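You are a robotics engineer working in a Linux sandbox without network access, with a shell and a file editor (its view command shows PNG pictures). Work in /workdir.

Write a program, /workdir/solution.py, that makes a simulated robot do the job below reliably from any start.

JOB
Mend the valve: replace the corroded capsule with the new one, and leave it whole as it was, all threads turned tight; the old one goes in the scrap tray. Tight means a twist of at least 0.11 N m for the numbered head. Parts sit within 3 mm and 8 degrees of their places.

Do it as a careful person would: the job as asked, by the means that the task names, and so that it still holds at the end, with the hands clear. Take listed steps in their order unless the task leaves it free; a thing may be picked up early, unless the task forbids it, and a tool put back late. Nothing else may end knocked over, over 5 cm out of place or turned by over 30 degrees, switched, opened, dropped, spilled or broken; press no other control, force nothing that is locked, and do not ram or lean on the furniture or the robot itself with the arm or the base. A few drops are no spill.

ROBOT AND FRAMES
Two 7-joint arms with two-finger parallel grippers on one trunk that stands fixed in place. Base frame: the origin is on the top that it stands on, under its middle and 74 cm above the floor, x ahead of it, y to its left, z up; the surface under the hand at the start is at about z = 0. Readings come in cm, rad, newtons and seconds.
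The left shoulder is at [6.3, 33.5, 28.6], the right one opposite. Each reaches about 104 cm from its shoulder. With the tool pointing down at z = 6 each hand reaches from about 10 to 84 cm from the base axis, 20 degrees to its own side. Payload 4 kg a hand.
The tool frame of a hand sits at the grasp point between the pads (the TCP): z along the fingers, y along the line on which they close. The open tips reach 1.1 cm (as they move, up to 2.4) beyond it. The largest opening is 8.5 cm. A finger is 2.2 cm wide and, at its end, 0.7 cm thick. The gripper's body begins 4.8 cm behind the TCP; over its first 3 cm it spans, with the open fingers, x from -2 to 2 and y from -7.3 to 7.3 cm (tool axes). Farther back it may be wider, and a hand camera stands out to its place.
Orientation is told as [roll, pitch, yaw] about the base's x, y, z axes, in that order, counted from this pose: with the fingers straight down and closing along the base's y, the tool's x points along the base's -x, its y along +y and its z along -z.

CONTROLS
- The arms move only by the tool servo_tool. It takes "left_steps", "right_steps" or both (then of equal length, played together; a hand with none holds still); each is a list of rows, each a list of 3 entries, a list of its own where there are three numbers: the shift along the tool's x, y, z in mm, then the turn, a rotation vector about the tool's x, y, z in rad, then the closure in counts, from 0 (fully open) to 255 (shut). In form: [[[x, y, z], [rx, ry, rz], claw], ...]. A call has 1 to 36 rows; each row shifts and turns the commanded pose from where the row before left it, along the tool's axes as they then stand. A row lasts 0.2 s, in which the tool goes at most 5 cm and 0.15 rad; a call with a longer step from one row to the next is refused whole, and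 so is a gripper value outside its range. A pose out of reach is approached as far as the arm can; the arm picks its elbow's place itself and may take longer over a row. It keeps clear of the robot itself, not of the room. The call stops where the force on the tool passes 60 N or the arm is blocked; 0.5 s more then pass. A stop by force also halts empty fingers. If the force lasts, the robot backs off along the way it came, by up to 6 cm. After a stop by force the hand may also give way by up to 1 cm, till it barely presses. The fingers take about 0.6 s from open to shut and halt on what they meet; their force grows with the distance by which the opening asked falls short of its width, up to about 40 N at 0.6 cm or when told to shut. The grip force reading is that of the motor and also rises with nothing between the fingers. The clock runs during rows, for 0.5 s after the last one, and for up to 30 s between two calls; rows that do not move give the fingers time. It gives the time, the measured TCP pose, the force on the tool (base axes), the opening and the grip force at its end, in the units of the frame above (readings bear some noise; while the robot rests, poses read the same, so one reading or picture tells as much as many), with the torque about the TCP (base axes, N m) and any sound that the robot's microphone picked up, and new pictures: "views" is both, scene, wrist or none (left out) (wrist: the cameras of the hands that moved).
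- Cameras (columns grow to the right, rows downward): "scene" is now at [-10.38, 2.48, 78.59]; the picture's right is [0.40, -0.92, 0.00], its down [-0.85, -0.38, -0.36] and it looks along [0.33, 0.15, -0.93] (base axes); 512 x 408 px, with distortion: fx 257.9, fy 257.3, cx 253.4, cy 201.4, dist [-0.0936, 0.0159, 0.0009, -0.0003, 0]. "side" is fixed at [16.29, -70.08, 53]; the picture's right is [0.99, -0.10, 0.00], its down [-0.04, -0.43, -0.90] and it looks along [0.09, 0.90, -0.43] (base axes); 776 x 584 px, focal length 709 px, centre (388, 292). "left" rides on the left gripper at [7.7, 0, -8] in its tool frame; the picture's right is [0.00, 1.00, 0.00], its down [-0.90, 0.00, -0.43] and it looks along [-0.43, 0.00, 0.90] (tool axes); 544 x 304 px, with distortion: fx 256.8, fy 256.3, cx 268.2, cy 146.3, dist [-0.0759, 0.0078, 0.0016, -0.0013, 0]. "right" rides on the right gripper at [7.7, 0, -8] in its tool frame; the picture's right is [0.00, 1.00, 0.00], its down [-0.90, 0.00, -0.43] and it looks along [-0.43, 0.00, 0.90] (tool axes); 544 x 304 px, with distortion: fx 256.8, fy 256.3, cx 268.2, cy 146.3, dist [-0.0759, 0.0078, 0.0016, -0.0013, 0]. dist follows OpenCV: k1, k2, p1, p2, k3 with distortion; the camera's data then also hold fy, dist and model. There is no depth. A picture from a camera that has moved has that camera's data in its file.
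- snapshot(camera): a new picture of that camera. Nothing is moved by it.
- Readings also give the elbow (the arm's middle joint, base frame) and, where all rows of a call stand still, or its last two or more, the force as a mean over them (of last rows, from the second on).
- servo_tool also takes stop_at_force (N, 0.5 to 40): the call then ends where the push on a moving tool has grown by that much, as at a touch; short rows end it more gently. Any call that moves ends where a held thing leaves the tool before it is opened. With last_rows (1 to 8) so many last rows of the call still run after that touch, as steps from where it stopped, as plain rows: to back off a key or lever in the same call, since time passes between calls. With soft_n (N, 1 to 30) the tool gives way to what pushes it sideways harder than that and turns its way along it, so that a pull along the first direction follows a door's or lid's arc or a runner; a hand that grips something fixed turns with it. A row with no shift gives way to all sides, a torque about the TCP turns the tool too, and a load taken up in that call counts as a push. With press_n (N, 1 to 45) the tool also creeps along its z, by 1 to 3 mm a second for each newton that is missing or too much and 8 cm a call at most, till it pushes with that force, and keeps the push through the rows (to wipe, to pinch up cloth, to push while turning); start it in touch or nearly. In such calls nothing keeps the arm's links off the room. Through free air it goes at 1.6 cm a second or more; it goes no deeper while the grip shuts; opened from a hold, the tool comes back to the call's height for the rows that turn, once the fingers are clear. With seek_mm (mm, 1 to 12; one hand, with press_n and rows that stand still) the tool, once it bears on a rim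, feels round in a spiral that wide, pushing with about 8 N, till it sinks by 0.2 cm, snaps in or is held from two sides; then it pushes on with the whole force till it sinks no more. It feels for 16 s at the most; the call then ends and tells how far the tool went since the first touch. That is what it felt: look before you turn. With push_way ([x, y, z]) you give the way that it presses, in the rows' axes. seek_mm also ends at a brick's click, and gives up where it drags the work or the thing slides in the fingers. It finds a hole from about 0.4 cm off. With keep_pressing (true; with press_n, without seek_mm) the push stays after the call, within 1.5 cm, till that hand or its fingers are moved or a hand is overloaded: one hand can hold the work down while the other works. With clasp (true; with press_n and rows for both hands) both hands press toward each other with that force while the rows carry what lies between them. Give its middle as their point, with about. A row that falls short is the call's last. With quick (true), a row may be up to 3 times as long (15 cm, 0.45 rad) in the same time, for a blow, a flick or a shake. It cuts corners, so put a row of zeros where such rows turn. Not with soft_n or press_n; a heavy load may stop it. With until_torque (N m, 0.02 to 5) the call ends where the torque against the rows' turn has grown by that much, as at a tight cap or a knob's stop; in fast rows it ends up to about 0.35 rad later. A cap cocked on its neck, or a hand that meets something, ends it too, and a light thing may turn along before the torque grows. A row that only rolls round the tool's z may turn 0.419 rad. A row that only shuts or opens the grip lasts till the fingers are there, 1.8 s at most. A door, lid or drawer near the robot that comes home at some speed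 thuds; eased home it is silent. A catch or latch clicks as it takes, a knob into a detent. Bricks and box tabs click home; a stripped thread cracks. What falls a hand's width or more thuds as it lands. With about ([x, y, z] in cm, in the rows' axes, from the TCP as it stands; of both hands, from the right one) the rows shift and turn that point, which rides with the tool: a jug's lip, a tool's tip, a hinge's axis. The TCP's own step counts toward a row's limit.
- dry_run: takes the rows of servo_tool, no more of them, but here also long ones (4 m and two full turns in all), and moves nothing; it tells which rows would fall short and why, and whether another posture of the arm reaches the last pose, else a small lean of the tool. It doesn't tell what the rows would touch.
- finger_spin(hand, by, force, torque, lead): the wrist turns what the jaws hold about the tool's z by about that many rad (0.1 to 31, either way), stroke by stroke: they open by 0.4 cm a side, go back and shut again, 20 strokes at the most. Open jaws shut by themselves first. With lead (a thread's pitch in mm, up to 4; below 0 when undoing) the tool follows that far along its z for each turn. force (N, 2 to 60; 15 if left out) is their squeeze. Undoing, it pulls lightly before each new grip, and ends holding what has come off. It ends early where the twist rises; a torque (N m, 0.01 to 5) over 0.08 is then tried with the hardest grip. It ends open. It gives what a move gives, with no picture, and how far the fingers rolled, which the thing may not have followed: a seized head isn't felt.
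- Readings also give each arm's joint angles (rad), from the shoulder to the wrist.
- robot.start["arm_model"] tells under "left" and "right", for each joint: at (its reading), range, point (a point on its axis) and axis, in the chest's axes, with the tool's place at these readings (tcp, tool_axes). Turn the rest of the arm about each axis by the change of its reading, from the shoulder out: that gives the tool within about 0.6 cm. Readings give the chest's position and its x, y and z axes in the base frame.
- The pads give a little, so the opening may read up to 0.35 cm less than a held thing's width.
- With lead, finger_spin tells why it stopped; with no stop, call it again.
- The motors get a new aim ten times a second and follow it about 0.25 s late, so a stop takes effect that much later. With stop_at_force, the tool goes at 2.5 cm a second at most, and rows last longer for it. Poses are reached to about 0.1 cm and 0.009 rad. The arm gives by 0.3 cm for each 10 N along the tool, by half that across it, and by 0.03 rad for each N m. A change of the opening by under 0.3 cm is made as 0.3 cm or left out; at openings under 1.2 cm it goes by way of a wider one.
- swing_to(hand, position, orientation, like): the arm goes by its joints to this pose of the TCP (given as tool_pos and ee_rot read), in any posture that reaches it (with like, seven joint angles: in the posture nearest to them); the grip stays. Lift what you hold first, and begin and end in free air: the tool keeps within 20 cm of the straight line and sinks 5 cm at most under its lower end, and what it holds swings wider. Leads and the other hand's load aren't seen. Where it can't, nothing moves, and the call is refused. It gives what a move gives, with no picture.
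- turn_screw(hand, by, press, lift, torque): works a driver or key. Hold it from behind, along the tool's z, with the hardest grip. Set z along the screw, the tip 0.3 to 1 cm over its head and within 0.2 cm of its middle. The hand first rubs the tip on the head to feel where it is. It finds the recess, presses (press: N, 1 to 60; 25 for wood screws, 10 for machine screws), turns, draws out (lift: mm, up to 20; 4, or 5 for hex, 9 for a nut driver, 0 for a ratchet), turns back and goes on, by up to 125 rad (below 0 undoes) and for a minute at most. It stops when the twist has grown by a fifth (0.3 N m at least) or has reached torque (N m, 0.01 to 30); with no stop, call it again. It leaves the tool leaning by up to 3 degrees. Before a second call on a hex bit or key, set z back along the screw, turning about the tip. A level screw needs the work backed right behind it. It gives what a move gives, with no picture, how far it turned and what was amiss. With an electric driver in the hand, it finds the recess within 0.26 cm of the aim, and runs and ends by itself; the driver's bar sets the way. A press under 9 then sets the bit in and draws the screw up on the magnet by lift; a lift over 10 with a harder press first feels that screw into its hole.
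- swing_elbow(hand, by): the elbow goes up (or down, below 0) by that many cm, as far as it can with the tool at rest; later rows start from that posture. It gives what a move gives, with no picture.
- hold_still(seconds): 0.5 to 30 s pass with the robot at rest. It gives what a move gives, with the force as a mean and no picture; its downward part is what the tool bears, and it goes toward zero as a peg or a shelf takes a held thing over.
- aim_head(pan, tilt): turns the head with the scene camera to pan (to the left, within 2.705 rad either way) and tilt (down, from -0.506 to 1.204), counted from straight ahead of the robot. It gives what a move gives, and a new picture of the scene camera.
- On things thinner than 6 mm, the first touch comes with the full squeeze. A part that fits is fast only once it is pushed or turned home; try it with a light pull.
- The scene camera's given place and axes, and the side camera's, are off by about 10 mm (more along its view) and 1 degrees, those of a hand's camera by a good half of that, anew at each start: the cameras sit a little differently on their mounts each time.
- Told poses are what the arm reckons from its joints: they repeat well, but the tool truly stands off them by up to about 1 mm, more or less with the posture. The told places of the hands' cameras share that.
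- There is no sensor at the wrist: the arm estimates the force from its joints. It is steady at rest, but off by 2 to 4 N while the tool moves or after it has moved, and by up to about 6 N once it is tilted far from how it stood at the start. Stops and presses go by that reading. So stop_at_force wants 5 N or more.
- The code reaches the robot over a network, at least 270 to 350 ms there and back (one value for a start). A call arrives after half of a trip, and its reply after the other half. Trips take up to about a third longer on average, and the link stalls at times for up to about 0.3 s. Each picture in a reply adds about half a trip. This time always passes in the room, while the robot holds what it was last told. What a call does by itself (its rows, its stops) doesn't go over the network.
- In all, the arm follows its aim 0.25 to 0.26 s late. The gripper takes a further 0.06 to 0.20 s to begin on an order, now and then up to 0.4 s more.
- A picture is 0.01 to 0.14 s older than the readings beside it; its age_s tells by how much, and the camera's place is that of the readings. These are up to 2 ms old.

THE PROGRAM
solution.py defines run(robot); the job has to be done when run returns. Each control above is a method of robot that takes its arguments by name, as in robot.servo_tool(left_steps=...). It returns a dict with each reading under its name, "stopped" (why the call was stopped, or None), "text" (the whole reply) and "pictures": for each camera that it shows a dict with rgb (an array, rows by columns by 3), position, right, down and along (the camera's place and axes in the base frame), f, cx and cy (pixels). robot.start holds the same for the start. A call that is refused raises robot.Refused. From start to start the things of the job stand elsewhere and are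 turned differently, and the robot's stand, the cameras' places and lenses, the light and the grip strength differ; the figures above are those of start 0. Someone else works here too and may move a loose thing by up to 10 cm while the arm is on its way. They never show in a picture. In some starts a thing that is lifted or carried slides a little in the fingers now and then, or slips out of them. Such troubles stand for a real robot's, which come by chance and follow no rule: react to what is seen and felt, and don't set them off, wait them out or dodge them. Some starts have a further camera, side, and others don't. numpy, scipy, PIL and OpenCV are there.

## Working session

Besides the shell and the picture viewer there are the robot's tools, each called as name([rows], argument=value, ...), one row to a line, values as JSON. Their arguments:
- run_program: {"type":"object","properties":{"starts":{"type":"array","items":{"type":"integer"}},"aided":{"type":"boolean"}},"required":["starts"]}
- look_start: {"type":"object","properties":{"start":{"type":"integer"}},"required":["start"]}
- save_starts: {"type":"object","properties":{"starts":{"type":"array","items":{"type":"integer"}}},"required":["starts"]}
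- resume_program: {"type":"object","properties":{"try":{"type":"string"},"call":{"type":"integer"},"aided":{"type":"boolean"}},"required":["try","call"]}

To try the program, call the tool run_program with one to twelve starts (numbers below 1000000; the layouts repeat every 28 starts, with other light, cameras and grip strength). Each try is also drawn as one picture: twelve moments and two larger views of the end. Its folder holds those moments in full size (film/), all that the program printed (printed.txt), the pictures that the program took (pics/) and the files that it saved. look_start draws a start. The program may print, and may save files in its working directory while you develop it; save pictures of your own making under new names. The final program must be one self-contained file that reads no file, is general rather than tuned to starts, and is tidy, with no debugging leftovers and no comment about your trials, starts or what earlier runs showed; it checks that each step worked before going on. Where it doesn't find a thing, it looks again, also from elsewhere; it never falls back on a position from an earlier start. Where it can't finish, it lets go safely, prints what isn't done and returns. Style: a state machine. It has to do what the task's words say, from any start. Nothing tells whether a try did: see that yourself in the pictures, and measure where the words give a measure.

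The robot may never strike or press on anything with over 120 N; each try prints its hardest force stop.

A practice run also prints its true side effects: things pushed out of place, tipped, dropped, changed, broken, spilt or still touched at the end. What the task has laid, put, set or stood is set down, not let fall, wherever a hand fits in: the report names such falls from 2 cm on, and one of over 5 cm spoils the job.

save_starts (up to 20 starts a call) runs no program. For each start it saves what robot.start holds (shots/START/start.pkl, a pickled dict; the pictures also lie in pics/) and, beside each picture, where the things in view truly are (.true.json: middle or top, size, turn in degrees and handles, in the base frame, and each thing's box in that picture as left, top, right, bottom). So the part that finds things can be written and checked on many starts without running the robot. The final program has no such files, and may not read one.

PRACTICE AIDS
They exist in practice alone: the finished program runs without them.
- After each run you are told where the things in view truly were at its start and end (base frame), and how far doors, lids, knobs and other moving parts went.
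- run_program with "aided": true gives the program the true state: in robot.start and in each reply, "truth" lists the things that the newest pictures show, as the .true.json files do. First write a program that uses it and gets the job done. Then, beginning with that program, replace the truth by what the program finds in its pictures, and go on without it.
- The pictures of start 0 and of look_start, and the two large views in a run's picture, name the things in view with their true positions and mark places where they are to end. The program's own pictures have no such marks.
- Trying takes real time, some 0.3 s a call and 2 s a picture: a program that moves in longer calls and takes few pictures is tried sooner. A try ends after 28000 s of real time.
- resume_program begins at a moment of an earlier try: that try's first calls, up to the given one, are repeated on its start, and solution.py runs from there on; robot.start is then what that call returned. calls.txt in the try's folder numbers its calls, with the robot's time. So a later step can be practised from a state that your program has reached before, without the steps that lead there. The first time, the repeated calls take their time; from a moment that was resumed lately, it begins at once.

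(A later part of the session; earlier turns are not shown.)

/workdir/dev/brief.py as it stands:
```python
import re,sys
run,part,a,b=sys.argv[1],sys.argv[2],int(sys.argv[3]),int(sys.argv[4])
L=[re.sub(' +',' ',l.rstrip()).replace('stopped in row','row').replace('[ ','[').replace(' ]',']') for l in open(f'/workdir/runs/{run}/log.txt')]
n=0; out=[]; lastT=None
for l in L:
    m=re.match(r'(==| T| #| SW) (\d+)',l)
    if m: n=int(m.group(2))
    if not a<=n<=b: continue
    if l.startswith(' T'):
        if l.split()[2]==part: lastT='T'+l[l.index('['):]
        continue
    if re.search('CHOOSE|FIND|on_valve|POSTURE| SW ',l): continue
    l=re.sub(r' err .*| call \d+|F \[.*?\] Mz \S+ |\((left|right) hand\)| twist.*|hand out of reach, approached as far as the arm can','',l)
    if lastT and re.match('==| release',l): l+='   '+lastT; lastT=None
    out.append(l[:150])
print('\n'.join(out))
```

```bash
cd /workdir && grep -n "^==" runs/036_start245/log.txt | grep -v "CHOOSE\|FIND" | awk '{printf "%s:%s:%s ", $2, $3, $4}' | tail -c 900; echo; python dev/brief.py 036_start245 tamper 790 950 | cut -c1-200 | head -70
```

```text
:PARK:new 243:PICK:new 255:FIT:new 256:RECOVER:new 264:SEARCH:new 276:SEARCH:new 282:PICK:new 301:PARK:new 310:SEARCH:new 316:PICK:new 328:PARK:new 338:SEARCH:new 345:PICK:new 357:PARK:new 367:SEARCH:new 373:PICK:new 386:PARK:new 396:SEARCH:new 402:PICK:new 414:FIT:new 422:SEARCH:pressure 430:PICK:pressure 443:PARK:pressure 448:RECOVER:pressure 456:SEARCH:pressure 468:SEARCH:pressure 475:PICK:pressure 487:PARK:pressure 497:SEARCH:pressure 505:PICK:pressure 517:PARK:pressure 527:SEARCH:pressure 533:PICK:pressure 545:FIT:pressure 556:PICK:numbered 568:FIT:numbered 581:SCREW:numbered 644:SEARCH:tamper 650:PICK:tamper 662:PARK:tamper 675:SEARCH:tamper 684:PICK:tamper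 696:PARK:tamper 698:RECOVER:tamper 706:SEARCH:tamper 718:TAKE:tamper 722:RECOVER:tamper 730:SEARCH:tamper 769:PICK:tamper 778:RECOVER:tamper 786:SEARCH:tamper 826:PICK:tamper 858:RECOVER:tamper 868:SEARCH:tamper 910:PICK:tamper 
 sight tamper 3 40 0.86 [25.93 7.09 2.8 -0.53 0.85 0.]
 sight tamper 3 40 0.87 [6.38 -1.8 2.8 0.98 0.2 0.]
== 826 PICK tamper guard left 2269.7
 plan -0.1 None
 plan -0.1 [15.16 -32.8 3.77 -0.29 -0.5 0.43 5.6 1.5 3.52 1.55]
 sight tamper 1 4 0.52 [18.48 -33.54 2.8 1. 0. 0.]
== 858 RECOVER tamper guard right 2312.1
 # 863 r 2323.9 [15.17, -32.81, 21.92] [-0.003, -0.124, 2.925] w 7.1 ["right : row 4 (row 4: the arm would meet the robot's body; short by 0.0 cm and 
== 868 SEARCH tamper guard right 2334.9
 sight tamper 3 15 1.01 [6.7 -38.34 2.8 0.82 0.57 0.]
 sight tamper 3 30 0.86 [13.24 -32.11 2.8 -0.97 0.26 0.]
 sight tamper 3 40 0.96 [46.93 -16.52 2.8 -0.95 0.32 0.]
 sight tamper 3 40 0.89 [-8.12 29.56 2.8 0.01 1. 0.]
 sight tamper 3 40 0.91 [45.65 -18.02 2.8 0.06 1. 0.]
 sight tamper 3 40 0.89 [6.39 -1.7 2.8 0.97 0.23 0.]
== 910 PICK tamper guard left 2473.2
 plan -0.1 None
 plan -0.1 None
 plan -1.5 None
 plan -1.5 None
 plan -4 None
 plan -4 None
END None 105.44
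```

```bash
cd /workdir && grep -n "^==" runs/036_start226/log.txt | grep -v "CHOOSE\|FIND" | awk '{printf "%s:%s:%s ", $2, $3, $4}' | cut -c300-1500; echo; python dev/brief.py 036_start226 capsule 255 420 | cut -c1-200 | head -50
```

```text
COVER:corroded 169:SEARCH:corroded 175:SEARCH:corroded 181:PICK:corroded 215:SCRAP:corroded 226:PICK:new 238:FIT:new 239:RECOVER:new 247:SEARCH:new 259:SEARCH:new 267:PICK:new 379:SEARCH:new 387:PICK:new 499:SEARCH:new 507:PICK:new 626:SEARCH:new 634:PICK:new 755:SEARCH:new 763:PICK:new 884:PARK:new 894:SEARCH:new 904:PICK:new 916:FIT:new 924:SEARCH:pressure 930:PICK:pressure 950:PARK:pressure 952:RECOVER:pressure 960:SEARCH:pressure 966:PICK:pressure 978:PARK:pressure 984:PARK:pressure 996:SEARCH:pressure 1006:PICK:pressure 1016:SEARCH:pressure 1025:PICK:pressure 1035:SEARCH:pressure 1044:PICK:pressure 1056:PARK:pressure 1065:SEARCH:pressure 1074:PICK:pressure 1086:PARK:pressure 1097:SEARCH:pressure 1104:PICK:pressure 1116:FIT:pressure 1124:SEARCH:numbered 1131:PICK:numbered 1151:PARK:numbered 1155:RECOVER:numbered 1163:SEARCH:numbered 1175:SEARCH:numbered 1184:PICK:numbered 1196:PARK:numbered 1207:PARK:numbered 1218:SEARCH:numbered 1224:PICK:numbered 1236:FIT:numbered 1243:SCREW:numbered 1313:PICK:tamper 1424:PARK:tamper 1427:RECOVER:tamper 1435:SEARCH:tamper 1441:SEARCH:tamper 1449:PICK:tamper 1461:PARK:tamper 1471:SEARCH:tamper 1478:PICK:tamper 1484:SEARCH:tamper 1490:PICK:tampe

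== 259 SEARCH new capsule right 624.6
 sight new 3 15 1.66 [19.69 -28.26 1. -0.15 0.99 0.]
== 267 PICK new capsule left 652.8
 plan -0.1 None
 plan -0.1 None
 plan -1.5 None
 plan -1.5 None
 plan -4 None
 plan -4 [19.36 -26.02 2.45 -1.94 1. 0.74 2. 0.7 6.09 -2.34]
 # 377 r 715.2 [19.06, -23.6, 8.12] [-0.004, 1.002, 1.717] w 3.55 row 30 : TOUCH
== 379 SEARCH new capsule right 718.6
 sight new 3 15 1.72 [19.67 -28.29 1. -0.14 0.99 0.]
== 387 PICK new capsule left 746.8
 plan -0.1 None
 plan -0.1 None
 plan -1.5 None
 plan -1.5 None
 plan -4 None
 plan -4 [19.52 -27.27 2.88 1.27 -0.5 0.31 2. 1.5 3.62 -2.83]
```

```bash
cd /workdir && python dev/brief.py 036_start226 pressure 966 1060 | cut -c1-170 | grep -v " held" | head -40; echo; grep -n "^==" runs/036_start233/log.txt | grep "PICK numbered" | head; python dev/brief.py 036_start233 numbered 430 540 | cut -c1-170 | grep -v " held" | head -40
```

```text
== 966 PICK pressure cup left 1327.1
 plan -0.1 [36.33 -9.11 2.84 -0.2 -0.35 0.97 2.8 1.5 15.85 2.76]
 sight pressure 1 4 1.5 [35.99 -8.39 0.85 0. 0. -1.]
== 978 PARK pressure cup left 1360.2   T[36.5, -9.4, 20.2] -100.0 180
 plan -0.5 [38.63 -9.42 2.8 -1.03 1. 0.13 2.8 1.5 17.16 0.83]
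 # 982 l 1372.7 [38.74, -9.57, 13.08] [0.009, 0.979, 1.19] w 2.73 row 21 : TOUCH
== 984 PARK pressure cup left 1375.7   T[38.6, -9.5, 20.8] 177.0 103
 plan -0.5 [40.01 -4.5 2.4 1.83 1.1 0.72 2.8 1.5 20.33 1.24]
 # 992 l 1403.1 [39.94, -4.63, 2.38] [-0.007, 1.103, -2.157] w 2.73 row 7 : TOUCH
 release [40.92 -3.12 0.56]   T[40.4, -3.0, 1.4] -35.0 89
 sight pressure 1 4 1.64 [40.17 -3.05 1.4 0.59 0.81 0.]
== 996 SEARCH pressure cup left 1408.1   T[40.4, -3.0, 1.4] -33.0 90
 sight pressure 3 15 1.49 [40.32 -3.01 1.4 0.54 0.84 0.]
== 1006 PICK pressure cup right 1444.6
 plan -0.1 [40.32 -3.01 2.91 0.27 0. 0.56 2.8 1.5 4.37 2.63]
 sight pressure 1 4 0.84 [39.59 -4.16 1.4 0.51 0.86 0.]
 # 1014 r 1460.4 [40.33, -3.07, 5.72] [-0.003, 0.007, -2.15] w 4.35 row 6 : TOUCH
== 1016 SEARCH pressure cup right 1463.9
 sight pressure 3 15 1.49 [40.32 -3.01 1.4 0.54 0.84 0.]
== 1025 PICK pressure cup right 1490.5
 plan -0.1 [40.32 -3.01 2.91 0.27 0. 0.56 2.8 1.5 4.37 2.7]
 sight pressure 1 4 0.79 [39.59 -4.12 1.4 0.56 0.83 0.]
 # 1033 r 1505.9 [40.37, -2.92, 5.75] [0.0, 0.009, -2.133] w 4.35 row 6 : TOUCH
== 1035 SEARCH pressure cup right 1509.3
 sight pressure 3 15 1.48 [40.32 -3. 1.4 0.54 0.84 0.]
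== 1044 PICK pressure cup right 1535.6
 plan -0.1 [40.32 -3. 3.67 1.84 0. 0.57 1.7 1.5 11.1 2.44]
 sight pressure 1 4 1.7 [40.33 -3.04 1.4 0.55 0.83 0.]
== 1056 PARK pressure cup right 1567.0   T[40.4, -3.0, 20.0] -33.0 90
 plan -0.5 [36. -18.01 3.65 0.8 0. 0.35 1.7 1.5 18.48 3.82]

294:== 445 PICK numbered head right 1179.8
299:== 457 PICK numbered head right 1208.5
304:== 474 PICK numbered head right 1236.1
309:== 486 PICK numbered head right 1265.3
314:== 499 PICK numbered head right 1295.6
336:== 534 PICK numbered head left 1388.6
365:== 564 PICK numbered head left 1471.9
387:== 591 PICK numbered head left 1542.1
 # 433 l 1146.4 [18.42, 5.79, 13.36] [0.0, 0.004, 1.178] w 2.8 row 10 : TOUCH
 release [18.4 5.74 10.73]
== 437 SEARCH numbered head left 1151.2
 sight numbered 3 15 1.68 [19.97 29.34 2.1 0. 0. 1.]
== 445 PICK numbered head right 1179.8
 plan -0.1 [19.97 29.34 3.38 0.4 0. 0.88 4.7 1.5 15.22 2.22]
 # 449 r 1189.6 [19.92, 29.32, 22.07] [-0.003, 0.0, -1.388] w 6.27 ['right : row 1 (row 1: the arm would meet the other arm; short by 0.5 cm and 0.0 r
== 451 SEARCH numbered head right 1192.0
 sight numbered 3 15 1.67 [19.98 29.35 2.1 0. 0. 1.]
== 457 PICK numbered head right 1208.5
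 plan -0.1 [20.62 29.33 3.87 -1.39 -0.35 0.9 4.7 1.5 15.78 5.19]
 # 466 r 1218.3 [22.44, 29.27, 19.7] [0.005, -0.351, 3.1] w 6.27 row 6 : TOUCH
== 468 SEARCH numbered head right 1220.6
 sight numbered 3 15 1.72 [19.98 29.37 2.1 0. 0. 1.]
== 474 PICK numbered head right 1236.1
 plan -0.1 [19.98 29.37 3.38 -0.8 0. 0.88 4.7 1.5 15.22 3.46]
 # 478 r 1246.8 [19.96, 29.4, 21.49] [-0.004, -0.001, -2.583] w 6.27 ['right : row 2 (row 2: the arm would meet the other arm; short by 0.5 cm and 0.0
== 480 SEARCH numbered head right 1249.3
 sight numbered 3 15 1.73 [19.96 29.37 2.1 0. 0. 1.]
== 486 PICK numbered head right 1265.3
 plan -0.1 [19.96 29.37 3.38 -2. 0. 0.88 4.7 1.5 15.22 3.97]
 # 491 r 1279.0 [19.91, 29.32, 21.7] [-0.002, 0.0, 2.501] w 6.27 ['right : row 2 (row 2: the arm would meet the other arm; short by 0.5 cm and 0.0 rad
== 493 SEARCH numbered head right 1281.3
 sight numbered 3 15 1.71 [19.97 29.38 2.1 0. 0. 1.]
== 499 PICK numbered head right 1295.6
 plan -0.1 [20.92 28.43 3.41 1.02 0.8 0.31 4.7 1.5 16.88 5.99]
 sight numbered 1 4 1.98 [20.01 29.1 2.1 0. 0. -1.]
== 511 PARK numbered head right 1329.4   T[21.5, 27.6, 20.8] -114.0 180
 plan -0.5 [32.1 16.24 4.25 1.78 -0.56 0.6 4.7 1.5 24.25 4.01]
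 # 513 r 1334.1 [31.05, 17.61, 21.97] [0.001, 0.005, -0.324] w 5.84 ['heard: thud']
 DROP numbered head [31.05 17.61 21.97]
== 513 RECOVER numbered head right 1334.1   T[35.4, 7.0, 3.1] -88.0 111
 release [31.07 17.63 18.07]
== 521 SEARCH numbered head right 1348.4
 sight numbered 3 15 1.65 [37.48 2.91 2.1 0. 0. 1.]
== 528 SEARCH numbered head left 1373.4
 sight numbered 3 15 1.69 [37.27 3.07 2.1 0. 0. 1.]
== 534 PICK numbered head left 1388.6
 plan -0.1 [37.27 3.07 3.38 -0.8 0. 0.53 4.7 1.5 15.22 6.78]
 sight numbered 1 4 1.58 [37.29 3.17 2.1 0. 0. -1.]
```

```bash
cd /workdir && grep -n "^==" runs/036_start229/log.txt | grep -v "CHOOSE\|FIND" | awk '{printf "%s:%s:%s ", $2, $3, $4}' | cut -c200-1500; echo;  python dev/brief.py 036_start229 capsule 175 400 | cut -c1-170 | grep -v " held\|sight" | head -60
```

```text
RCH:numbered 151:TAKE:pressure 158:PARK:pressure 168:TAKE:corroded 175:SCRAP:corroded 186:PICK:new 198:RECOVER:new 206:SEARCH:new 212:SEARCH:new 218:PICK:new 237:PARK:new 239:RECOVER:new 247:SEARCH:new 253:PICK:new 264:RECOVER:new 272:SEARCH:new 278:PICK:new 285:SEARCH:new 291:SEARCH:new 297:PICK:new 309:PARK:new 318:SEARCH:new 325:PICK:new 337:RECOVER:new 345:SEARCH:new 351:PICK:new 363:PARK:new 373:SEARCH:new 379:PICK:new 391:FIT:new 401:PICK:pressure 413:FIT:pressure 421:SEARCH:numbered 427:PICK:numbered 447:PARK:numbered 449:RECOVER:numbered 457:SEARCH:numbered 463:SEARCH:numbered 472:PICK:numbered 491:PARK:numbered 500:SEARCH:numbered 508:PICK:numbered 520:PARK:numbered 531:SEARCH:numbered 537:PICK:numbered 549:FIT:numbered 556:SCREW:numbered 601:SEARCH:tamper 615:PICK:tamper 631:RECOVER:tamper 640:SEARCH:tamper 649:PICK:tamper 668:PARK:tamper 677:SEARCH:tamper 685:PICK:tamper 697:PARK:tamper 701:RECOVER:tamper 709:SEARCH:tamper 721:SEARCH:tamper 729:PICK:tamper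 741:PARK:tamper 750:SEARCH:tamper 756:PICK:tamper 768:FIT:tamper 773:SNAP:tamper 788:INSPECT:right 

== 175 SCRAP corroded capsule right 469.1
 plan -0.5 [20.56 -7.31 4.46 1. 0. 0.3 2. 1.5 0. 1.88]
 # 180 r 482.4 [20.5, -7.28, 4.51] [0.004, -0.002, -1.068] w 2.0 row 6 : TOUCH
 release [20.5 -7.27 0.29]
== 186 PICK new capsule right 490.9
 plan -0.1 [8.29 12.05 4.16 1. 0. 0.58 2. 1.5 0.16 2.99]
== 198 RECOVER new capsule right 516.0
 release [8.29 12.08 7.63]
== 206 SEARCH new capsule right 530.5
== 212 SEARCH new capsule right 546.8
== 218 PICK new capsule right 561.5
 plan -0.1 [20.36 19.96 2.78 0.81 0. 0.73 3.2 1.5 11.1 0.19]
== 237 PARK new capsule right 618.7
 plan -0.5 [35.99 10.01 2.88 1.4 0. 0.68 3.2 1.5 14.7 3.04]
 # 239 r 624.0 [35.99, 10.04, 21.98] [-0.002, 0.003, -0.773] w 4.28 ['heard: thud']
 DROP new capsule [35.99 10.04 21.98]
== 239 RECOVER new capsule right 624.0
 release [36. 10.03 18.48]
== 247 SEARCH new capsule right 637.7
== 253 PICK new capsule right 654.0
 plan -0.1 [37.64 5.97 2.83 -0.24 0.2 0.35 2. 1.5 9.68 0.98]
== 264 RECOVER new capsule right 681.1
 release [37.45 5.84 2.34]
== 272 SEARCH new capsule right 697.1
== 278 PICK new capsule right 713.6
 plan -0.1 [37.22 4.68 2.83 -0.22 0.2 0.32 2. 1.5 9.68 1.07]
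== 285 SEARCH new capsule right 733.0
== 291 SEARCH new capsule right 750.1
== 297 PICK new capsule right 764.8
 plan -0.1 [37.39 11.55 2.83 0.14 0.2 0.43 2. 1.5 9.68 1.41]
== 309 PARK new capsule right 798.6
 plan -0.5 [36.04 9.94 3.31 1.2 0. 0.69 2. 1.5 16.86 3.2]
 # 314 r 815.0 [36.04, 10.02, 3.3] [-0.002, -0.002, -0.969] w 1.96 row 6 : TOUCH
 release [35.99 10.08 -0.32]
== 318 SEARCH new capsule right 820.2
== 325 PICK new capsule left 845.6
 plan -0.1 [36.25 9.73 2.83 -0.31 -0.2 0.67 2. 1.5 3.44 0.69]
== 337 RECOVER new capsule left 874.8
 release [36.35 9.65 5.24]
== 345 SEARCH new capsule left 889.8
== 351 PICK new capsule left 906.2
 plan -0.1 [35.99 10.02 2.83 -0.33 -0.2 0.66 2. 1.5 3.44 1.08]
== 363 PARK new capsule left 939.2
 plan -0.5 [36.27 -14.03 2.48 1.03 1.2 0.1 2. 1.5 5.14 1.26]
 # 369 l 961.5 [36.23, -13.93, 2.3] [-0.01, 1.202, -3.131] w 2.0 row 6 : TOUCH
 release [37.96 -13.89 -0.]
== 373 SEARCH new capsule left 966.6
== 379 PICK new capsule left 984.1
 plan -0.1 [37.65 -13.83 4.16 -0.8 0. 0.77 2. 1.5 0.16 5.06]
== 391 FIT new capsule left 1015.1
 # 395 l 1022.9 [23.07, 4.03, 12.94] [-0.003, 0.002, 1.285] w 1.96 row 9 : TOUCH
 release [23.06 3.97 8.86]
```

```bash
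cd /workdir && ls && cat dev/mk.sh && wc -l dev/p*.py final.py && ls runs 2>/dev/null | tail -5
```

```text
dev
final.py
pics
runs
shots
solution.py
start0
v
#!/bin/sh
cd /workdir
cat dev/p1_vision.py dev/p2_arm.py dev/p3_space.py dev/p4_job.py > final.py
if [ "$1" = final ]; then cp final.py solution.py; else cat final.py dev/spy.py dev/hook.py $1 > solution.py; fi
python -c "import ast,sys; ast.parse(open('solution.py').read()); print(len(open('final.py').readlines()), 'lines')"
   367 dev/p1_vision.py
   214 dev/p2_arm.py
   180 dev/p3_space.py
   673 dev/p4_job.py
    17 dev/plot.py
  1434 final.py
  2885 total
036_start240
036_start242
036_start245
036_start249
036_start251
```

```bash
cd /workdir && cat dev/p4_job.py | sed -n 1,420p
```

```text
# ---------------------------------------------------------------- the job

MENDED = [NEW, CUP, HEAD, GUARD]
WRISTS = np.linspace(-2.2, 2.2, 23)
PITCHES = np.r_[-0.56, np.arange(-5, 13) / 10]
STROKE = 1.4
TIGHT = 0.22
SNAG = 12.0
MOST_VISITS = 20
# Sideways shifts, in the tool's axes, with which a part is offered to its seat.
OFFERS = np.vstack([np.zeros(3), 0.16 * level(np.pi / 3 * np.array([0, 2, 4, 1, 3, 5])),
                    0.3 * level(np.arange(10) * np.pi * 3 / 5)])


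class State(Enum):
    SURVEY = auto()     # find the valve, the tray and the new capsule, and set the cameras right
    CHOOSE = auto()     # decide which part comes next
    TAKE = auto()       # grip the topmost part on the valve and draw it off
    UNSCREW = auto()
    FIND = auto()       # look for a loose part where it was left
    SEARCH = auto()     # look for it from all sides, and ever farther off
    PICK = auto()       # pick a loose part up
    PARK = auto()       # set the held part down on a free spot
    SCRAP = auto()      # set the old capsule down in the tray
    FIT = auto()        # set the held part on the valve
    SCREW = auto()
    SNAP = auto()
    RECOVER = auto()    # a part is not where it should be
    INSPECT = auto()    # a last look at the work
    DONE = auto()


class Stuck(Exception):
    """The job cannot be carried on."""


@dataclass
class Grasp:
    position: np.ndarray
    rotation: np.ndarray
    gauge: float        # width of the part between the pads
    play: float = 1.5   # how much wider the open fingers stand
    cost: float = 0.0


def gauge_of(part, pose, rotation):
    return part.height if abs(pose.axis @ rotation[:, 1]) > 0.5 else 2 * part.radius


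def grasp_point(part, pose, rotation, depth):
    """The TCP for a grip whose tips go this far past the part's middle."""
    return pose.centre + (depth - tip_length(gauge_of(part, pose, rotation))) * rotation[:, 2]


def free_depth(part, axis, pitch):
    """How far past the middle of a part that rests on the top the tips can go without touching the top."""
    return (half_height(part, axis) - 0.2 - 1.1 * abs(np.sin(pitch))) / np.cos(pitch)


def settled(axis):
    """The axis of a part that is let go with this axis, once it is at rest."""
    return unit(axis * ([1, 1, 0] if abs(axis[2]) < 0.7 else UP))


def quarter_turns(part, axis):
    """How far a part at rest is from being fit for its place."""
    quarters = round(1 - axis[2])
    return {OLD: 0, NEW: quarters % 2}.get(part, quarters)


def landings(part, axis, depth):
    """The pitches, as (cost, pitch), at which a part can be set down so that it settles without toppling.
    The axis is in the tool's axes. Those that leave the part nearest to upright cost least."""
    for pitch in PITCHES:
        landed = tool_rotation(0, pitch) @ axis
        rest = settled(landed)
        tipping = np.arctan((2 * part.radius / part.height) ** (1 if rest[2] else -1))
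        lean = np.arccos(min(landed @ rest, 1)) / tipping
        if lean < 0.52:
            too_deep = max(depth - free_depth(part, landed, pitch) - 0.1, 0)
            yield 9 * quarter_turns(part, rest) + 2 * abs(pitch) + 4 * lean ** 2 + 3 * too_deep, pitch


def grasps(part, pose, bearing):
    """Ways to grip a loose part. Those that let it be fitted at once, or be turned upright, cost least."""
    if pose.lying:
        yaws = np.arctan2(pose.axis[1], pose.axis[0]) + np.pi / 2 * np.arange(4)
    else:
        yaws = bearing + np.pi + WRISTS
    for yaw, pitch in grid(yaws, [0, 0.2, -0.2, 0.35, -0.35, -0.5, 0.55, 0.8, 1.0]):
        rotation = tool_rotation(yaw, pitch)
        gauge = gauge_of(part, pose, rotation)
        if not pose.lying:
            depths = [(0.3, 3.5) if pitch else (part.depth, 0)]
        elif gauge == part.height:
            depths = [(1.6 - part.radius, 2)]
        else:
            depths = [(0.9, 0), (0.35, 1.5)]
        for depth, cost in depths:
            depth = min(depth, free_depth(part, pose.axis, pitch))
            position = grasp_point(part, pose, rotation, depth)
            cheapest = sorted(landings(part, pose.axis @ rotation, depth))[:2]
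            cost += np.mean(cheapest, 0)[0] + 2 * abs(pitch) + 2 * pitch ** 2
            yield Grasp(position, rotation, gauge, 1.5, cost)
            yield Grasp(position, rotation, gauge, 0.7, cost + 1.0)


class Job:
    def __init__(self, robot):
        self.robot = robot
        self.arm, self.spare = (Arm(robot, side) for side in SHOULDERS)
        self.bench = Bench()
        self.fitted = [OLD, CUP, HEAD, GUARD]
        self.part = None            # the part being dealt with
        self.held = None            # its pose in the tool's axes while it is in the fingers
        self.gauge = 0.0            # its width between the pads
        self.turned = Counter()     # how far each part has been turned since the start
        self.last_held = None       # the part gripped last, until it has been seen loose or felt for on the valve
        self.binned = False         # whether the old capsule has been set down in the tray

    def run(self):
        state, visits = State.SURVEY, Counter()
        try:
            while state is not State.DONE:
                visits[state, self.part] += 1
                if visits[state, self.part] > MOST_VISITS:
                    raise Stuck(f"step {state.name} keeps failing")
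                try:
                    state = getattr(self, state.name.lower())()
                except Slipped:
                    state = State.RECOVER
            print("The valve is mended, and the corroded capsule is in the scrap tray.")
        except (Stuck, self.robot.Refused) as reason:
            print(f"Stopped: {reason}. Not done: {'; '.join(self.undone())}.")
        self.stand_down()

    def scrapped(self):
        """Whether the old capsule is in the tray: set down there, or fallen where the fingers cannot get at it."""
        final = self.binned or self.arm.setbacks[OLD] + self.spare.setbacks[OLD] > 5
        return final and OLD in self.bench.loose and self.bench.in_tray(self.bench.loose[OLD].centre)

    def due(self):
        """The part whose turn it is."""
        if OLD in self.fitted:
            return self.fitted[-1]
        if not self.scrapped():
            return OLD
        return next((part for part in MENDED if part not in self.fitted), None)

    def undone(self):
        steps = [] if self.scrapped() else ["put the corroded capsule in the scrap tray"]
        steps += [f"fit the {part.name}" for part in MENDED if OLD in self.fitted or part not in self.fitted]
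        return steps or ["the last inspection"]

    def stand_down(self):
        """Set down whatever is still held, and take the hand away."""
        with suppress(Stuck, Slipped, self.robot.Refused):
            if self.held and self.part not in self.fitted:
                self.arm.rise()
                self.park()
        with suppress(Slipped, self.robot.Refused):
            if self.held:
                self.let_go()
            self.arm.retire()

    # ---- handling

    def use(self, arm):
        if arm is not self.arm:
            self.arm.retire()
            self.arm, self.spare = arm, self.arm

    def arms_for(self, *spots):
        """Both arms, first the one that works at these spots with less strain."""
        def strain(arm):
            reaches = [np.linalg.norm((spot - arm.shoulder)[:2]) for spot in spots]
            overreach = max(28 - min(reaches), max(reaches) - 64, 0)
            return overreach + 3 * (arm is self.spare) + 3 * arm.setbacks[self.part]

        return sorted((self.arm, self.spare), key=strain)

    def look_down(self, spot, height, wrist):
        """A view from about over the spot, as near as the hand comes with ease."""
        arm = self.arm
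        place = np.array([np.clip(spot[0], 14, 42), arm.sign * min(arm.sign * spot[1], 20), height])
        for other, gap in ((self.spare, 21), (arm, 29)):
            place += level(other.bearing(place)) * max(gap - np.linalg.norm((place - other.shoulder)[:2]), 0)
        arm.travel(place, arm.facing(place, wrist))
        return arm.look()

    def look_round(self, spot):
        """Where the room over a spot seems tight, see from all sides how much there really is."""
        column = spot * [1, 1, 0] + np.outer([5, 11], UP)
        for wrist in np.array([0, 1.9, -1.9]) * self.arm.sign:
            if np.any(self.bench.space.room(column, []) < [4, 8]):
                self.bench.update(self.look_down(spot, HIGH_Z, wrist), self.part)

    def at_valve(self, foot, wrist):
        """The hand's pose for a grip on the part with its foot this high on the valve."""
        rotation = self.arm.facing(self.arm.valve, wrist)
        return grasp_point(self.part, standing(self.part, self.arm.valve, foot), rotation, self.part.depth), rotation

    def carrying_to(self, centre, rotation):
        return centre - rotation @ self.held.centre, rotation

    def held_pose(self):
        return Pose(self.arm.position + self.arm.rotation @ self.held.centre, self.arm.rotation @ self.held.axis)

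    def hold(self, pose):
        self.held = Pose((pose.centre - self.arm.position) @ self.arm.rotation, pose.axis @ self.arm.rotation)

    def check_grip(self):
        if not -0.45 < self.arm.width - self.gauge < 0.3:
            raise Slipped()

    def grip(self, pose, squeeze=0.75):
        self.arm.set_fingers(self.gauge - squeeze)
        self.check_grip()
        self.hold(pose)
        self.held.centre[1] = 0
        self.last_held = self.part
        self.turned[self.part] -= yaw_of(self.arm.rotation)

    def open_for(self, gauge, play=1.5):
        self.gauge = gauge
        self.arm.set_fingers(gauge + play)

    def release(self):
        if self.held:
            self.turned[self.part] += yaw_of(self.arm.rotation)
        self.held = None
        self.open_for(self.gauge)

    def let_go(self):
        """Open the fingers, but only once what is still between them bears on something."""
        if self.arm.width > self.arm.opening + 0.25:
            with suppress(Slipped):
                self.arm.feel(self.arm.goal * [1, 1, 0], step=0.3)
        self.release()

    def measure_held(self, way=-UP, shifts=np.arange(-0.8, 1.7, 0.4)):
        """See how far the part has slid along one way in the fingers. Returns the view."""
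        self.check_grip()
        view, pose = self.arm.look(), self.held_pose()
        guesses = [Pose(pose.centre + shift * way, pose.axis) for shift in shifts]
        edge, pose = highest(fit_pose([view], self.part, guess, [0.3 * way]) for guess in guesses)
        if edge > 0.35:
            self.hold(pose)
        return view

    def best_grasp(self, options, least_room):
        """The best of these grasps that has room and is in reach."""
        arm = self.arm
        positions, rotations, costs = (np.array([getattr(grasp, name) for grasp in options])
                                       for name in ("position", "rotation", "cost"))
        rooms = self.bench.hand_room(options, self.part)
        wrists = np.array([arm.wrist_at(grasp.position, grasp.rotation) for grasp in options])
        costs += 3 * np.maximum(1.2 - rooms, 0) + 0.3 * np.maximum(3 - rooms, 0) + 0.25 * abs(wrists - arm.ease)
        costs += [min(20 * max(0.1 - arm.droop(grasp.position, grasp.rotation), 0), 6) for grasp in options]
        costs[(rooms < least_room) | (abs(wrists) > 2.3)] = np.inf
        for place, rotation in self.bench.bumps:
            near = (np.linalg.norm((positions - place)[:, :2], axis=1) < 3) & (positions[:, 2] < place[2] + 0.1)
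            costs += 6 * near * (np.linalg.norm(rotations - rotation, axis=(1, 2)) < 0.9)
        for _ in range(min(np.isfinite(costs).sum(), 60)):
            best = costs.argmin()
            if arm.reaches(positions[best], rotations[best]):
                return options[best]
            costs += 0.7 * (np.linalg.norm(rotations - rotations[best], axis=(1, 2)) < 0.5)
            costs[best] = np.inf
        return None

    def ways_down(self, spots):
        """Poses of the hand that set the held part on one of the spots, each given as (cost, spot)."""
        arm, part, held = self.arm, self.part, self.held
        ways = sorted(landings(part, held.axis, tip_length(self.gauge) - held.centre[2]))
        for cost, pitch in ways[:4] + [way for way in ways[4:] if abs(way[1]) < 0.35]:
            for (spot_cost, spot), wrist in product(spots, WRISTS):
                rotation = arm.facing(spot, wrist, pitch)
                axis = rotation @ held.axis
                centre = spot + UP * (self.bench.floor(spot) + half_height(part, axis))
                quarters = quarter_turns(part, settled(axis))
                more = spot_cost / 2 + quarters * (4 + 2 * arm.setbacks[part])
                if quarters == 1:
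                    # To turn it upright, the next grip needs the camera on the side of its top.
                    more += 3 * max(abs(wrapped(np.arctan2(axis[1], axis[0]) - arm.bearing(spot))) - 1.7, 0)
                yield Grasp(*self.carrying_to(centre, rotation), self.gauge, cost=cost + more)

    def set_down(self, spots):
        """Set the held part on one of the spots, as near to upright as the grip allows. Returns whether it is there."""
        arm, part, bench = self.arm, self.part, self.bench
        target = self.best_grasp(list(self.ways_down(spots)), -0.5)
        if not target:
            self.back_off(bench.bumps, (above(spots[0][1]), DOWN))
            return False
        centre = target.position + target.rotation @ self.held.centre
        before = bench.space.room(centre, bench.posts(part)), bench.in_tray(centre)
        if arm.travel(above(target.position), target.rotation):
            bench.update(self.measure_held(), part)
            if bench.space.room(centre, bench.posts(part)) < before[0] - 1 or bench.in_tray(centre) != before[1]:
                return False
            position, _ = self.carrying_to(centre, target.rotation)
            touched = not (arm.feel(position + 0.8 * UP, step=0.5) and arm.feel(position - 1.8 * UP))
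            self.check_grip()
            if touched and arm.position[2] < position[2] + 0.6 + 0.3 * arm.setbacks[part]:
                axis = settled(self.held_pose().axis)
                bench.loose[part] = Pose(np.r_[centre[:2], bench.floor(centre) + half_height(part, axis)], axis)
                arm.setbacks[part] += quarter_turns(part, axis)
                self.release()
                arm.move(arm.backwards(2), step=0.7)
                arm.rise()
                return True
        self.back_off(bench.bumps, (above(target.position), target.rotation))
        return False

    def back_off(self, record, entry):
        """Note where the hand has failed, and take it up again."""
        record.append(entry)
        self.arm.setbacks[self.part] += 1
        self.arm.move(self.arm.backwards(2), step=1)
        self.arm.rise()
        return State.SEARCH

    def confirm_loose(self):
        """See that the part is where it was set down."""
        return State.CHOOSE if self.bench.follow(self.arm.look(), self.part) else State.FIND

    def shows_on_valve(self, part):
        views = (self.look_down(self.arm.valve, TRAVEL_Z, wrist * self.arm.ease) for wrist in (1, -1))
        return any(self.bench.on_valve(view, part) for view in views)

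    def grip_on_valve(self):
        """Grip the part in its seat. Returns False if the hand does not get there."""
        arm, part = self.arm, self.part
        self.open_for(2 * part.radius)
        position, rotation = self.at_valve(part.seat, -STROKE if part is HEAD else arm.ease)
        if not (arm.travel(above(position), rotation) and arm.feel(position, step=0.5)):
            return False
        self.grip(standing(part, arm.valve, part.seat))
        return True

    def stroke(self, foot, wrist, lead=THREAD_LEAD, **limits):
        """Turn the hand about the valve to a wrist angle; returns the height of the head's foot after it."""
        start = self.arm.wrist
        wrists = np.linspace(start, wrist, 5)[1:]
        self.arm.follow([self.at_valve(foot + lead * (angle - start), angle) for angle in wrists], **limits)
        return float(np.clip(foot + lead * (self.arm.wrist - start), HEAD.seat, HEAD.rest))

    def regrip_head(self, foot, wrist, squeeze):
        self.stroke(foot, wrist, lead=0)
        self.grip(standing(HEAD, self.arm.valve, foot), squeeze)

    def lifts_freely(self):
        return self.arm.feel(self.arm.goal + 0.5 * UP, force=8, step=0.1)

    # ---- states

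    def survey(self):
        bench = self.bench
        for arm in (self.spare, self.arm):
            arm.retire()
        for pan, tilt in ((0, 1.2), (0.5, 1.1), (-0.5, 1.1), (0, 0.9)):
            view = View(self.robot.aim_head(pan=pan, tilt=tilt)["pictures"]["scene"])
            bench.space.carve(view, margin=17)
            bench.tray = find_tray(view) or bench.tray
            score, guard = find_guard(view.without(post_drums(ROBOT_POSTS)), [25, 0], 30, 0.6)
            if score > 0.55:
                break
        around = guard.centre if score > 0.55 else self.search_valve()
        views = []
        for arm in sorted((self.arm, self.spare), key=lambda arm: np.linalg.norm(arm.shoulder - around)):
            self.use(arm)
            views += self.set_camera_right(around)
            if arm.valve is None:
                return State.SURVEY
            around = bench.valve = arm.valve
        for view in views:
            bench.space.carve(view)
            bench.tray = find_tray(view) or bench.tray
        if not bench.tray:
            return State.SURVEY
        for x, y, radius, _, _ in ROBOT_POSTS + [(*bench.valve[:2], 5.5, 0, 0)]:
            bench.space.leave_out((x, y), radius + 2)
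        score, seen = highest(bench.sight([view], NEW, bench.valve, 30, [[UP]]) for view in views)
        if score > SURE:
            bench.loose[NEW] = seen
        self.look_round(bench.tray.centre)
        return State.CHOOSE

    def search_valve(self):
        for y in (0, -15, 15):
            score, guard = find_guard(self.look_down([25, y], 40, 0), [25, y], 25, 0.5)
            if score > 0.6:
                return guard.centre
        raise Stuck("the valve is not to be seen")

    def set_camera_right(self, around):
        """Look at the guard from all sides, ever closer, to learn the camera's mount and the valve's axis."""
        arm, views = self.arm, []
        arm.valve = None
        score, guard = find_guard(self.look_down(around, HIGH_Z, 0), around, 6, 0.3)
        if score < 0.5:
            return []
        valve = guard.centre * [1, 1, 0]
        for stations in ([(HIGH_Z, 0, 2), (HIGH_Z, 0, -2), (TRAVEL_Z, 6, -2), (TRAVEL_Z, 6, 2)],
                         [(16.5, 0, 1.6), (16.5, 0, arm.ease), (16.5, 0, -1.6)]):
            for height, outward, wrist in stations:
                views.append(self.look_down(valve + outward * level(arm.bearing(valve)), height, wrist))
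            mount, valve, misfit = calibrate(views, valve)
            if not misfit < 1.0:
                return []
        arm.mount, arm.valve = mount, valve
        return views

    def choose(self):
        self.part = self.due()
        if self.part is None:
            return State.INSPECT
        return State.TAKE if self.part in self.fitted else State.FIND
```

```bash
cd /workdir && cat dev/p4_job.py | sed -n 420,680p
```

```text
        return State.TAKE if self.part in self.fitted else State.FIND

    def take(self):
        part, bench = self.part, self.bench
        self.last_held = None
        if part is OLD:
            self.use(self.arms_for(bench.valve, bench.tray.centre)[0])
        elif bench.parking(self.spare, part)[0][0] + 4 < bench.parking(self.arm, part)[0][0]:
            self.use(self.spare)
        if not self.grip_on_valve():
            return State.RECOVER
        return State.UNSCREW if part is HEAD else self.draw_off()

    def unscrew(self):
        foot = HEAD.seat
        for _ in range(12):
            foot = self.stroke(foot, STROKE)
            if self.lifts_freely():
                return self.draw_off()
            self.release()
            self.regrip_head(foot, -STROKE, 0.75)
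        raise Stuck("the numbered head does not come off")

    def draw_off(self):
        arm, part = self.arm, self.part
        if not arm.move(arm.goal + 2.5 * UP, step=0.25):
            return State.RECOVER
        self.fitted = [other for other in self.fitted if other is not part]
        arm.rise()
        self.measure_held()
        return State.SCRAP if part is OLD else State.PARK

    def go_after(self):
        """Where the part was last seen. The arm that suits that place is made ready."""
        part, bench = self.part, self.bench
        last = bench.loose[part].centre if part in bench.loose else bench.valve
        self.use(self.arms_for(last, bench.tray.centre if part is OLD else bench.valve)[0])
        return last

    def found(self):
        self.last_held = None
        misplaced = self.part is not OLD and self.bench.in_tray(self.bench.loose[self.part].centre)
        return State.PICK if self.part is self.due() or misplaced else State.CHOOSE

    def find(self):
        part, bench = self.part, self.bench
        if part in bench.upset or part not in bench.loose:
            return State.SEARCH
        last = self.go_after()
        view = self.look_down(last, TRAVEL_Z, self.arm.ease)
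        bench.update(view, part)
        if not bench.follow(view, part, 13):
            return State.SEARCH
        return self.found() if np.linalg.norm(bench.loose[part].centre - last) < 6 else State.FIND

    def search(self):
        part, bench = self.part, self.bench
        last = self.go_after()
        bench.upset.add(part)
        stations = [(last, TRAVEL_Z, 15), (last, HIGH_Z, 30)]
        stations += [(bench.valve + [x, y, 0], HIGH_Z, 40) for x, y in ((0, -22), (0, 22), (14, 0), (-9, 0))]
        score, seen, witnesses = FAINT, None, []
        for spot, height, radius in stations:
            nearest = np.copysign(2.1, self.arm.wrist)
            views = [self.look_down(spot, height, wrist) for wrist in (nearest, 0, -nearest)]
            for view in views:
                bench.update(view, part)
            sighting = *bench.sight(views, part, spot, radius), views
            score, seen, witnesses = highest([(score, seen, witnesses), sighting])
            if score > SURE:
                break
            if self.last_held is part and height > TRAVEL_Z:
                return State.TAKE   # it may sit askew on the valve, where only the fingers can tell
        if seen is None:
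            raise Stuck(f"the {part.name} is not to be seen")
        if score < SURE:
            bench.misses.append(seen.centre)
        if np.linalg.norm((seen.centre - last)[:2]) > 6 and score > SURE:
            bench.misses.append(last)
            bench.loose[part] = standing(part, seen.centre)
            return State.SEARCH
        if seen.lying and part not in (OLD, NEW):
            witnesses.append(self.look_at_end(seen))
        bench.loose[part] = bench.right_end_up(witnesses, part, seen)
        return self.found()

    def look_at_end(self, pose):
        """A view of that end of a lying part which points away from the shoulder."""
        bearing = self.arm.bearing(pose.centre)
        end = np.copysign(1, pose.axis @ level(bearing)) * pose.axis
        return self.look_down(pose.centre + 7 * end, TRAVEL_Z, wrapped(np.arctan2(end[1], end[0]) - bearing))

    def plan_grasp(self, pose):
        for least_room in (-0.1, -1.5, -4):
            for arm in (self.arm, self.spare):
                self.use(arm)
                if grasp := self.best_grasp(list(grasps(self.part, pose, arm.bearing(pose.centre))), least_room):
                    return grasp
        raise Stuck(f"the {self.part.name} is out of reach")

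    def pick(self):
        part, bench = self.part, self.bench
        planned = bench.loose[part]
        self.look_round(planned.centre)
        grasp = self.plan_grasp(planned)
        arm, rotation = self.arm, grasp.rotation
        approach = (2 * planned.centre[2] + 1) * rotation[:, 2]
        self.open_for(grasp.gauge)
        hover = grasp.position - approach
        if not (arm.travel(above(hover), rotation) and arm.feel(hover, step=0.5)):
            return self.back_off(bench.bumps, (above(grasp.position), rotation))
        view = arm.look()
        if not bench.follow(view, part) and bench.gone(view, part):
            return self.back_off(bench.misses, planned.centre)
        pose = bench.loose[part]
        if np.linalg.norm(pose.centre - planned.centre) > 0.8 or pose.axis @ planned.axis < 0.97:
            arm.rise()
            return State.FIND
        position = grasp.position + pose.centre - planned.centre
        self.open_for(grasp.gauge, grasp.play)
        arm.move(position - approach)
        if not arm.feel(position, step=0.3):
            if np.linalg.norm(position - arm.position) > 0.5:
                return self.back_off(bench.bumps, (np.r_[position[:2], arm.position[2]], rotation))
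            arm.move(arm.backwards(0.1))
        self.grip(pose)
        sideways = unit(rotation[:, 0] * [1, 1, 0])
        self.measure_held(sideways, (-0.4, 0, 0.4))
        if abs((self.held_pose().centre - pose.centre) @ sideways) > 0.6:
            return State.RECOVER
        if not (arm.feel(arm.backwards(3), force=SNAG) and arm.feel(above(arm.goal), force=SNAG, step=0.5)):
            bench.misses.append(pose.centre)
            bench.bumps.append((above(position), rotation))
            return State.RECOVER
        self.check_grip()
        if part is OLD:
            return State.SCRAP
        return State.FIT if part is self.due() and self.held.axis[2] < -0.995 else State.PARK

    def park(self):
        return self.confirm_loose() if self.set_down(self.bench.parking(self.arm, self.part)) else State.PARK

    def scrap(self):
        self.binned = self.set_down([(0, self.bench.tray.centre)])
        if self.binned:
            return self.confirm_loose()
        self.look_round(self.bench.tray.centre)
        return State.SCRAP if self.arm.setbacks[OLD] < 3 else State.PARK

    def fit(self):
        arm, part = self.arm, self.part
        wrist = arm.ease
        if part in (HEAD, GUARD):
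            as_it_was = wrapped(-self.turned[part] - arm.bearing(arm.valve) - np.pi)
            wrist = np.clip(as_it_was, -0.8 if part is HEAD else -2.0, 2.0)
        rotation = arm.facing(arm.valve, wrist)

        def offered(foot, shift=np.zeros(3)):
            return self.carrying_to(standing(part, arm.valve + rotation @ shift, foot).centre, rotation)

        arm.travel(*offered(part.entry + 2.2))
        for shift in OFFERS:
            self.measure_held()
            arm.move(*offered(part.entry + 0.4, shift), step=0.8)
            arm.heard = ""
            arm.feel(*offered(part.rest - 0.8, shift))
            self.check_grip()
            foot = self.held_pose().centre[2] - part.height / 2
            if foot < part.rest + 0.5 and (part is not HEAD or self.thread_takes(wrist)):
                self.bench.loose.pop(part, None)
                self.release()
                return {HEAD: State.SCREW, GUARD: State.SNAP}.get(part) or self.confirm_fitted()
            arm.move(*offered(part.entry + 1.2, shift), step=0.8)
        if part in self.bench.upset:
            self.held.axis = -self.held.axis
        arm.rise()
        return State.PARK

    def thread_takes(self, wrist):
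        """Start the head with a short turn, and try it with a light pull."""
        arm = self.arm
        arm.move(arm.goal - THREAD_LEAD * UP, arm.facing(arm.valve, wrist - 1.0), until_torque=0.3)
        return not self.lifts_freely()

    def confirm_fitted(self):
        """See that the part is in its place, or else feel that it is."""
        self.arm.rise()
        if not self.shows_on_valve(self.part):
            if not self.grip_on_valve():
                return State.RECOVER
            self.release()
            self.arm.rise()
        self.fitted.append(self.part)
        return State.CHOOSE

    def screw(self):
        """Turn the head until it is felt tight twice running. A light grip slips before the twist can do harm."""
        arm, foot, effort, twists = self.arm, HEAD.rest - THREAD_LEAD, 0, [0.0]
        for _ in range(16):
            self.regrip_head(foot, STROKE, min(0.4 + 0.1 * effort, 0.75))
            foot = self.stroke(foot, -STROKE, until_torque=0.3)
            if arm.reply["stopped"] or foot <= HEAD.seat:
                self.stroke(foot, arm.wrist - min(0.22 + 0.03 * effort, 0.4), lead=0)
                effort += 1
            arm.rest()
            loaded = arm.moment[2]
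            self.release()
            twists.append(loaded - arm.moment[2])
            if min(twists[-2:]) > TIGHT:
                return self.confirm_fitted() if foot < HEAD.seat + 0.2 else State.RECOVER
        return State.RECOVER

    def snap(self):
        """Press on the guard's top until its catch is heard."""
        arm = self.arm
        top = arm.valve + UP * (GUARD.seat + GUARD.height + tip_length(0))
        arm.move(top + 1.5 * UP)
        arm.set_fingers(0)
        arm.feel(top - 0.5 * UP)
        for _ in range(12):
            if "snap" in arm.heard or arm.force[2] > 48:
                break
            arm.move(arm.goal - 0.2 * UP, step=0.1)
        arm.move(top + 1.5 * UP, step=0.5)
        if "snap" not in arm.heard:
            return State.RECOVER
        self.release()
        return self.confirm_fitted()

    def recover(self):
        """Let go, and see whether the part is on the valve or must be looked for."""
        arm, part = self.arm, self.part
        arm.rest(1)
        self.let_go()
        arm.rise()
        arm.rest(1)
        self.fitted = [other for other in self.fitted if other is not part]
        self.bench.upset.add(part)
        self.bench.loose[part] = standing(part, arm.goal)
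        if self.shows_on_valve(part):
            del self.bench.loose[part]
            self.fitted += [part] if part is OLD or OLD in self.fitted else []
            return State.TAKE
        return State.FIND

    def inspect(self):
        self.part = OLD
        view = self.look_down(self.bench.tray.centre, TRAVEL_Z, self.arm.ease)
        self.bench.update(view, OLD)
        return State.DONE if self.bench.follow(view, OLD) and self.scrapped() else State.SEARCH


def run(robot):
    Job(robot).run()
```

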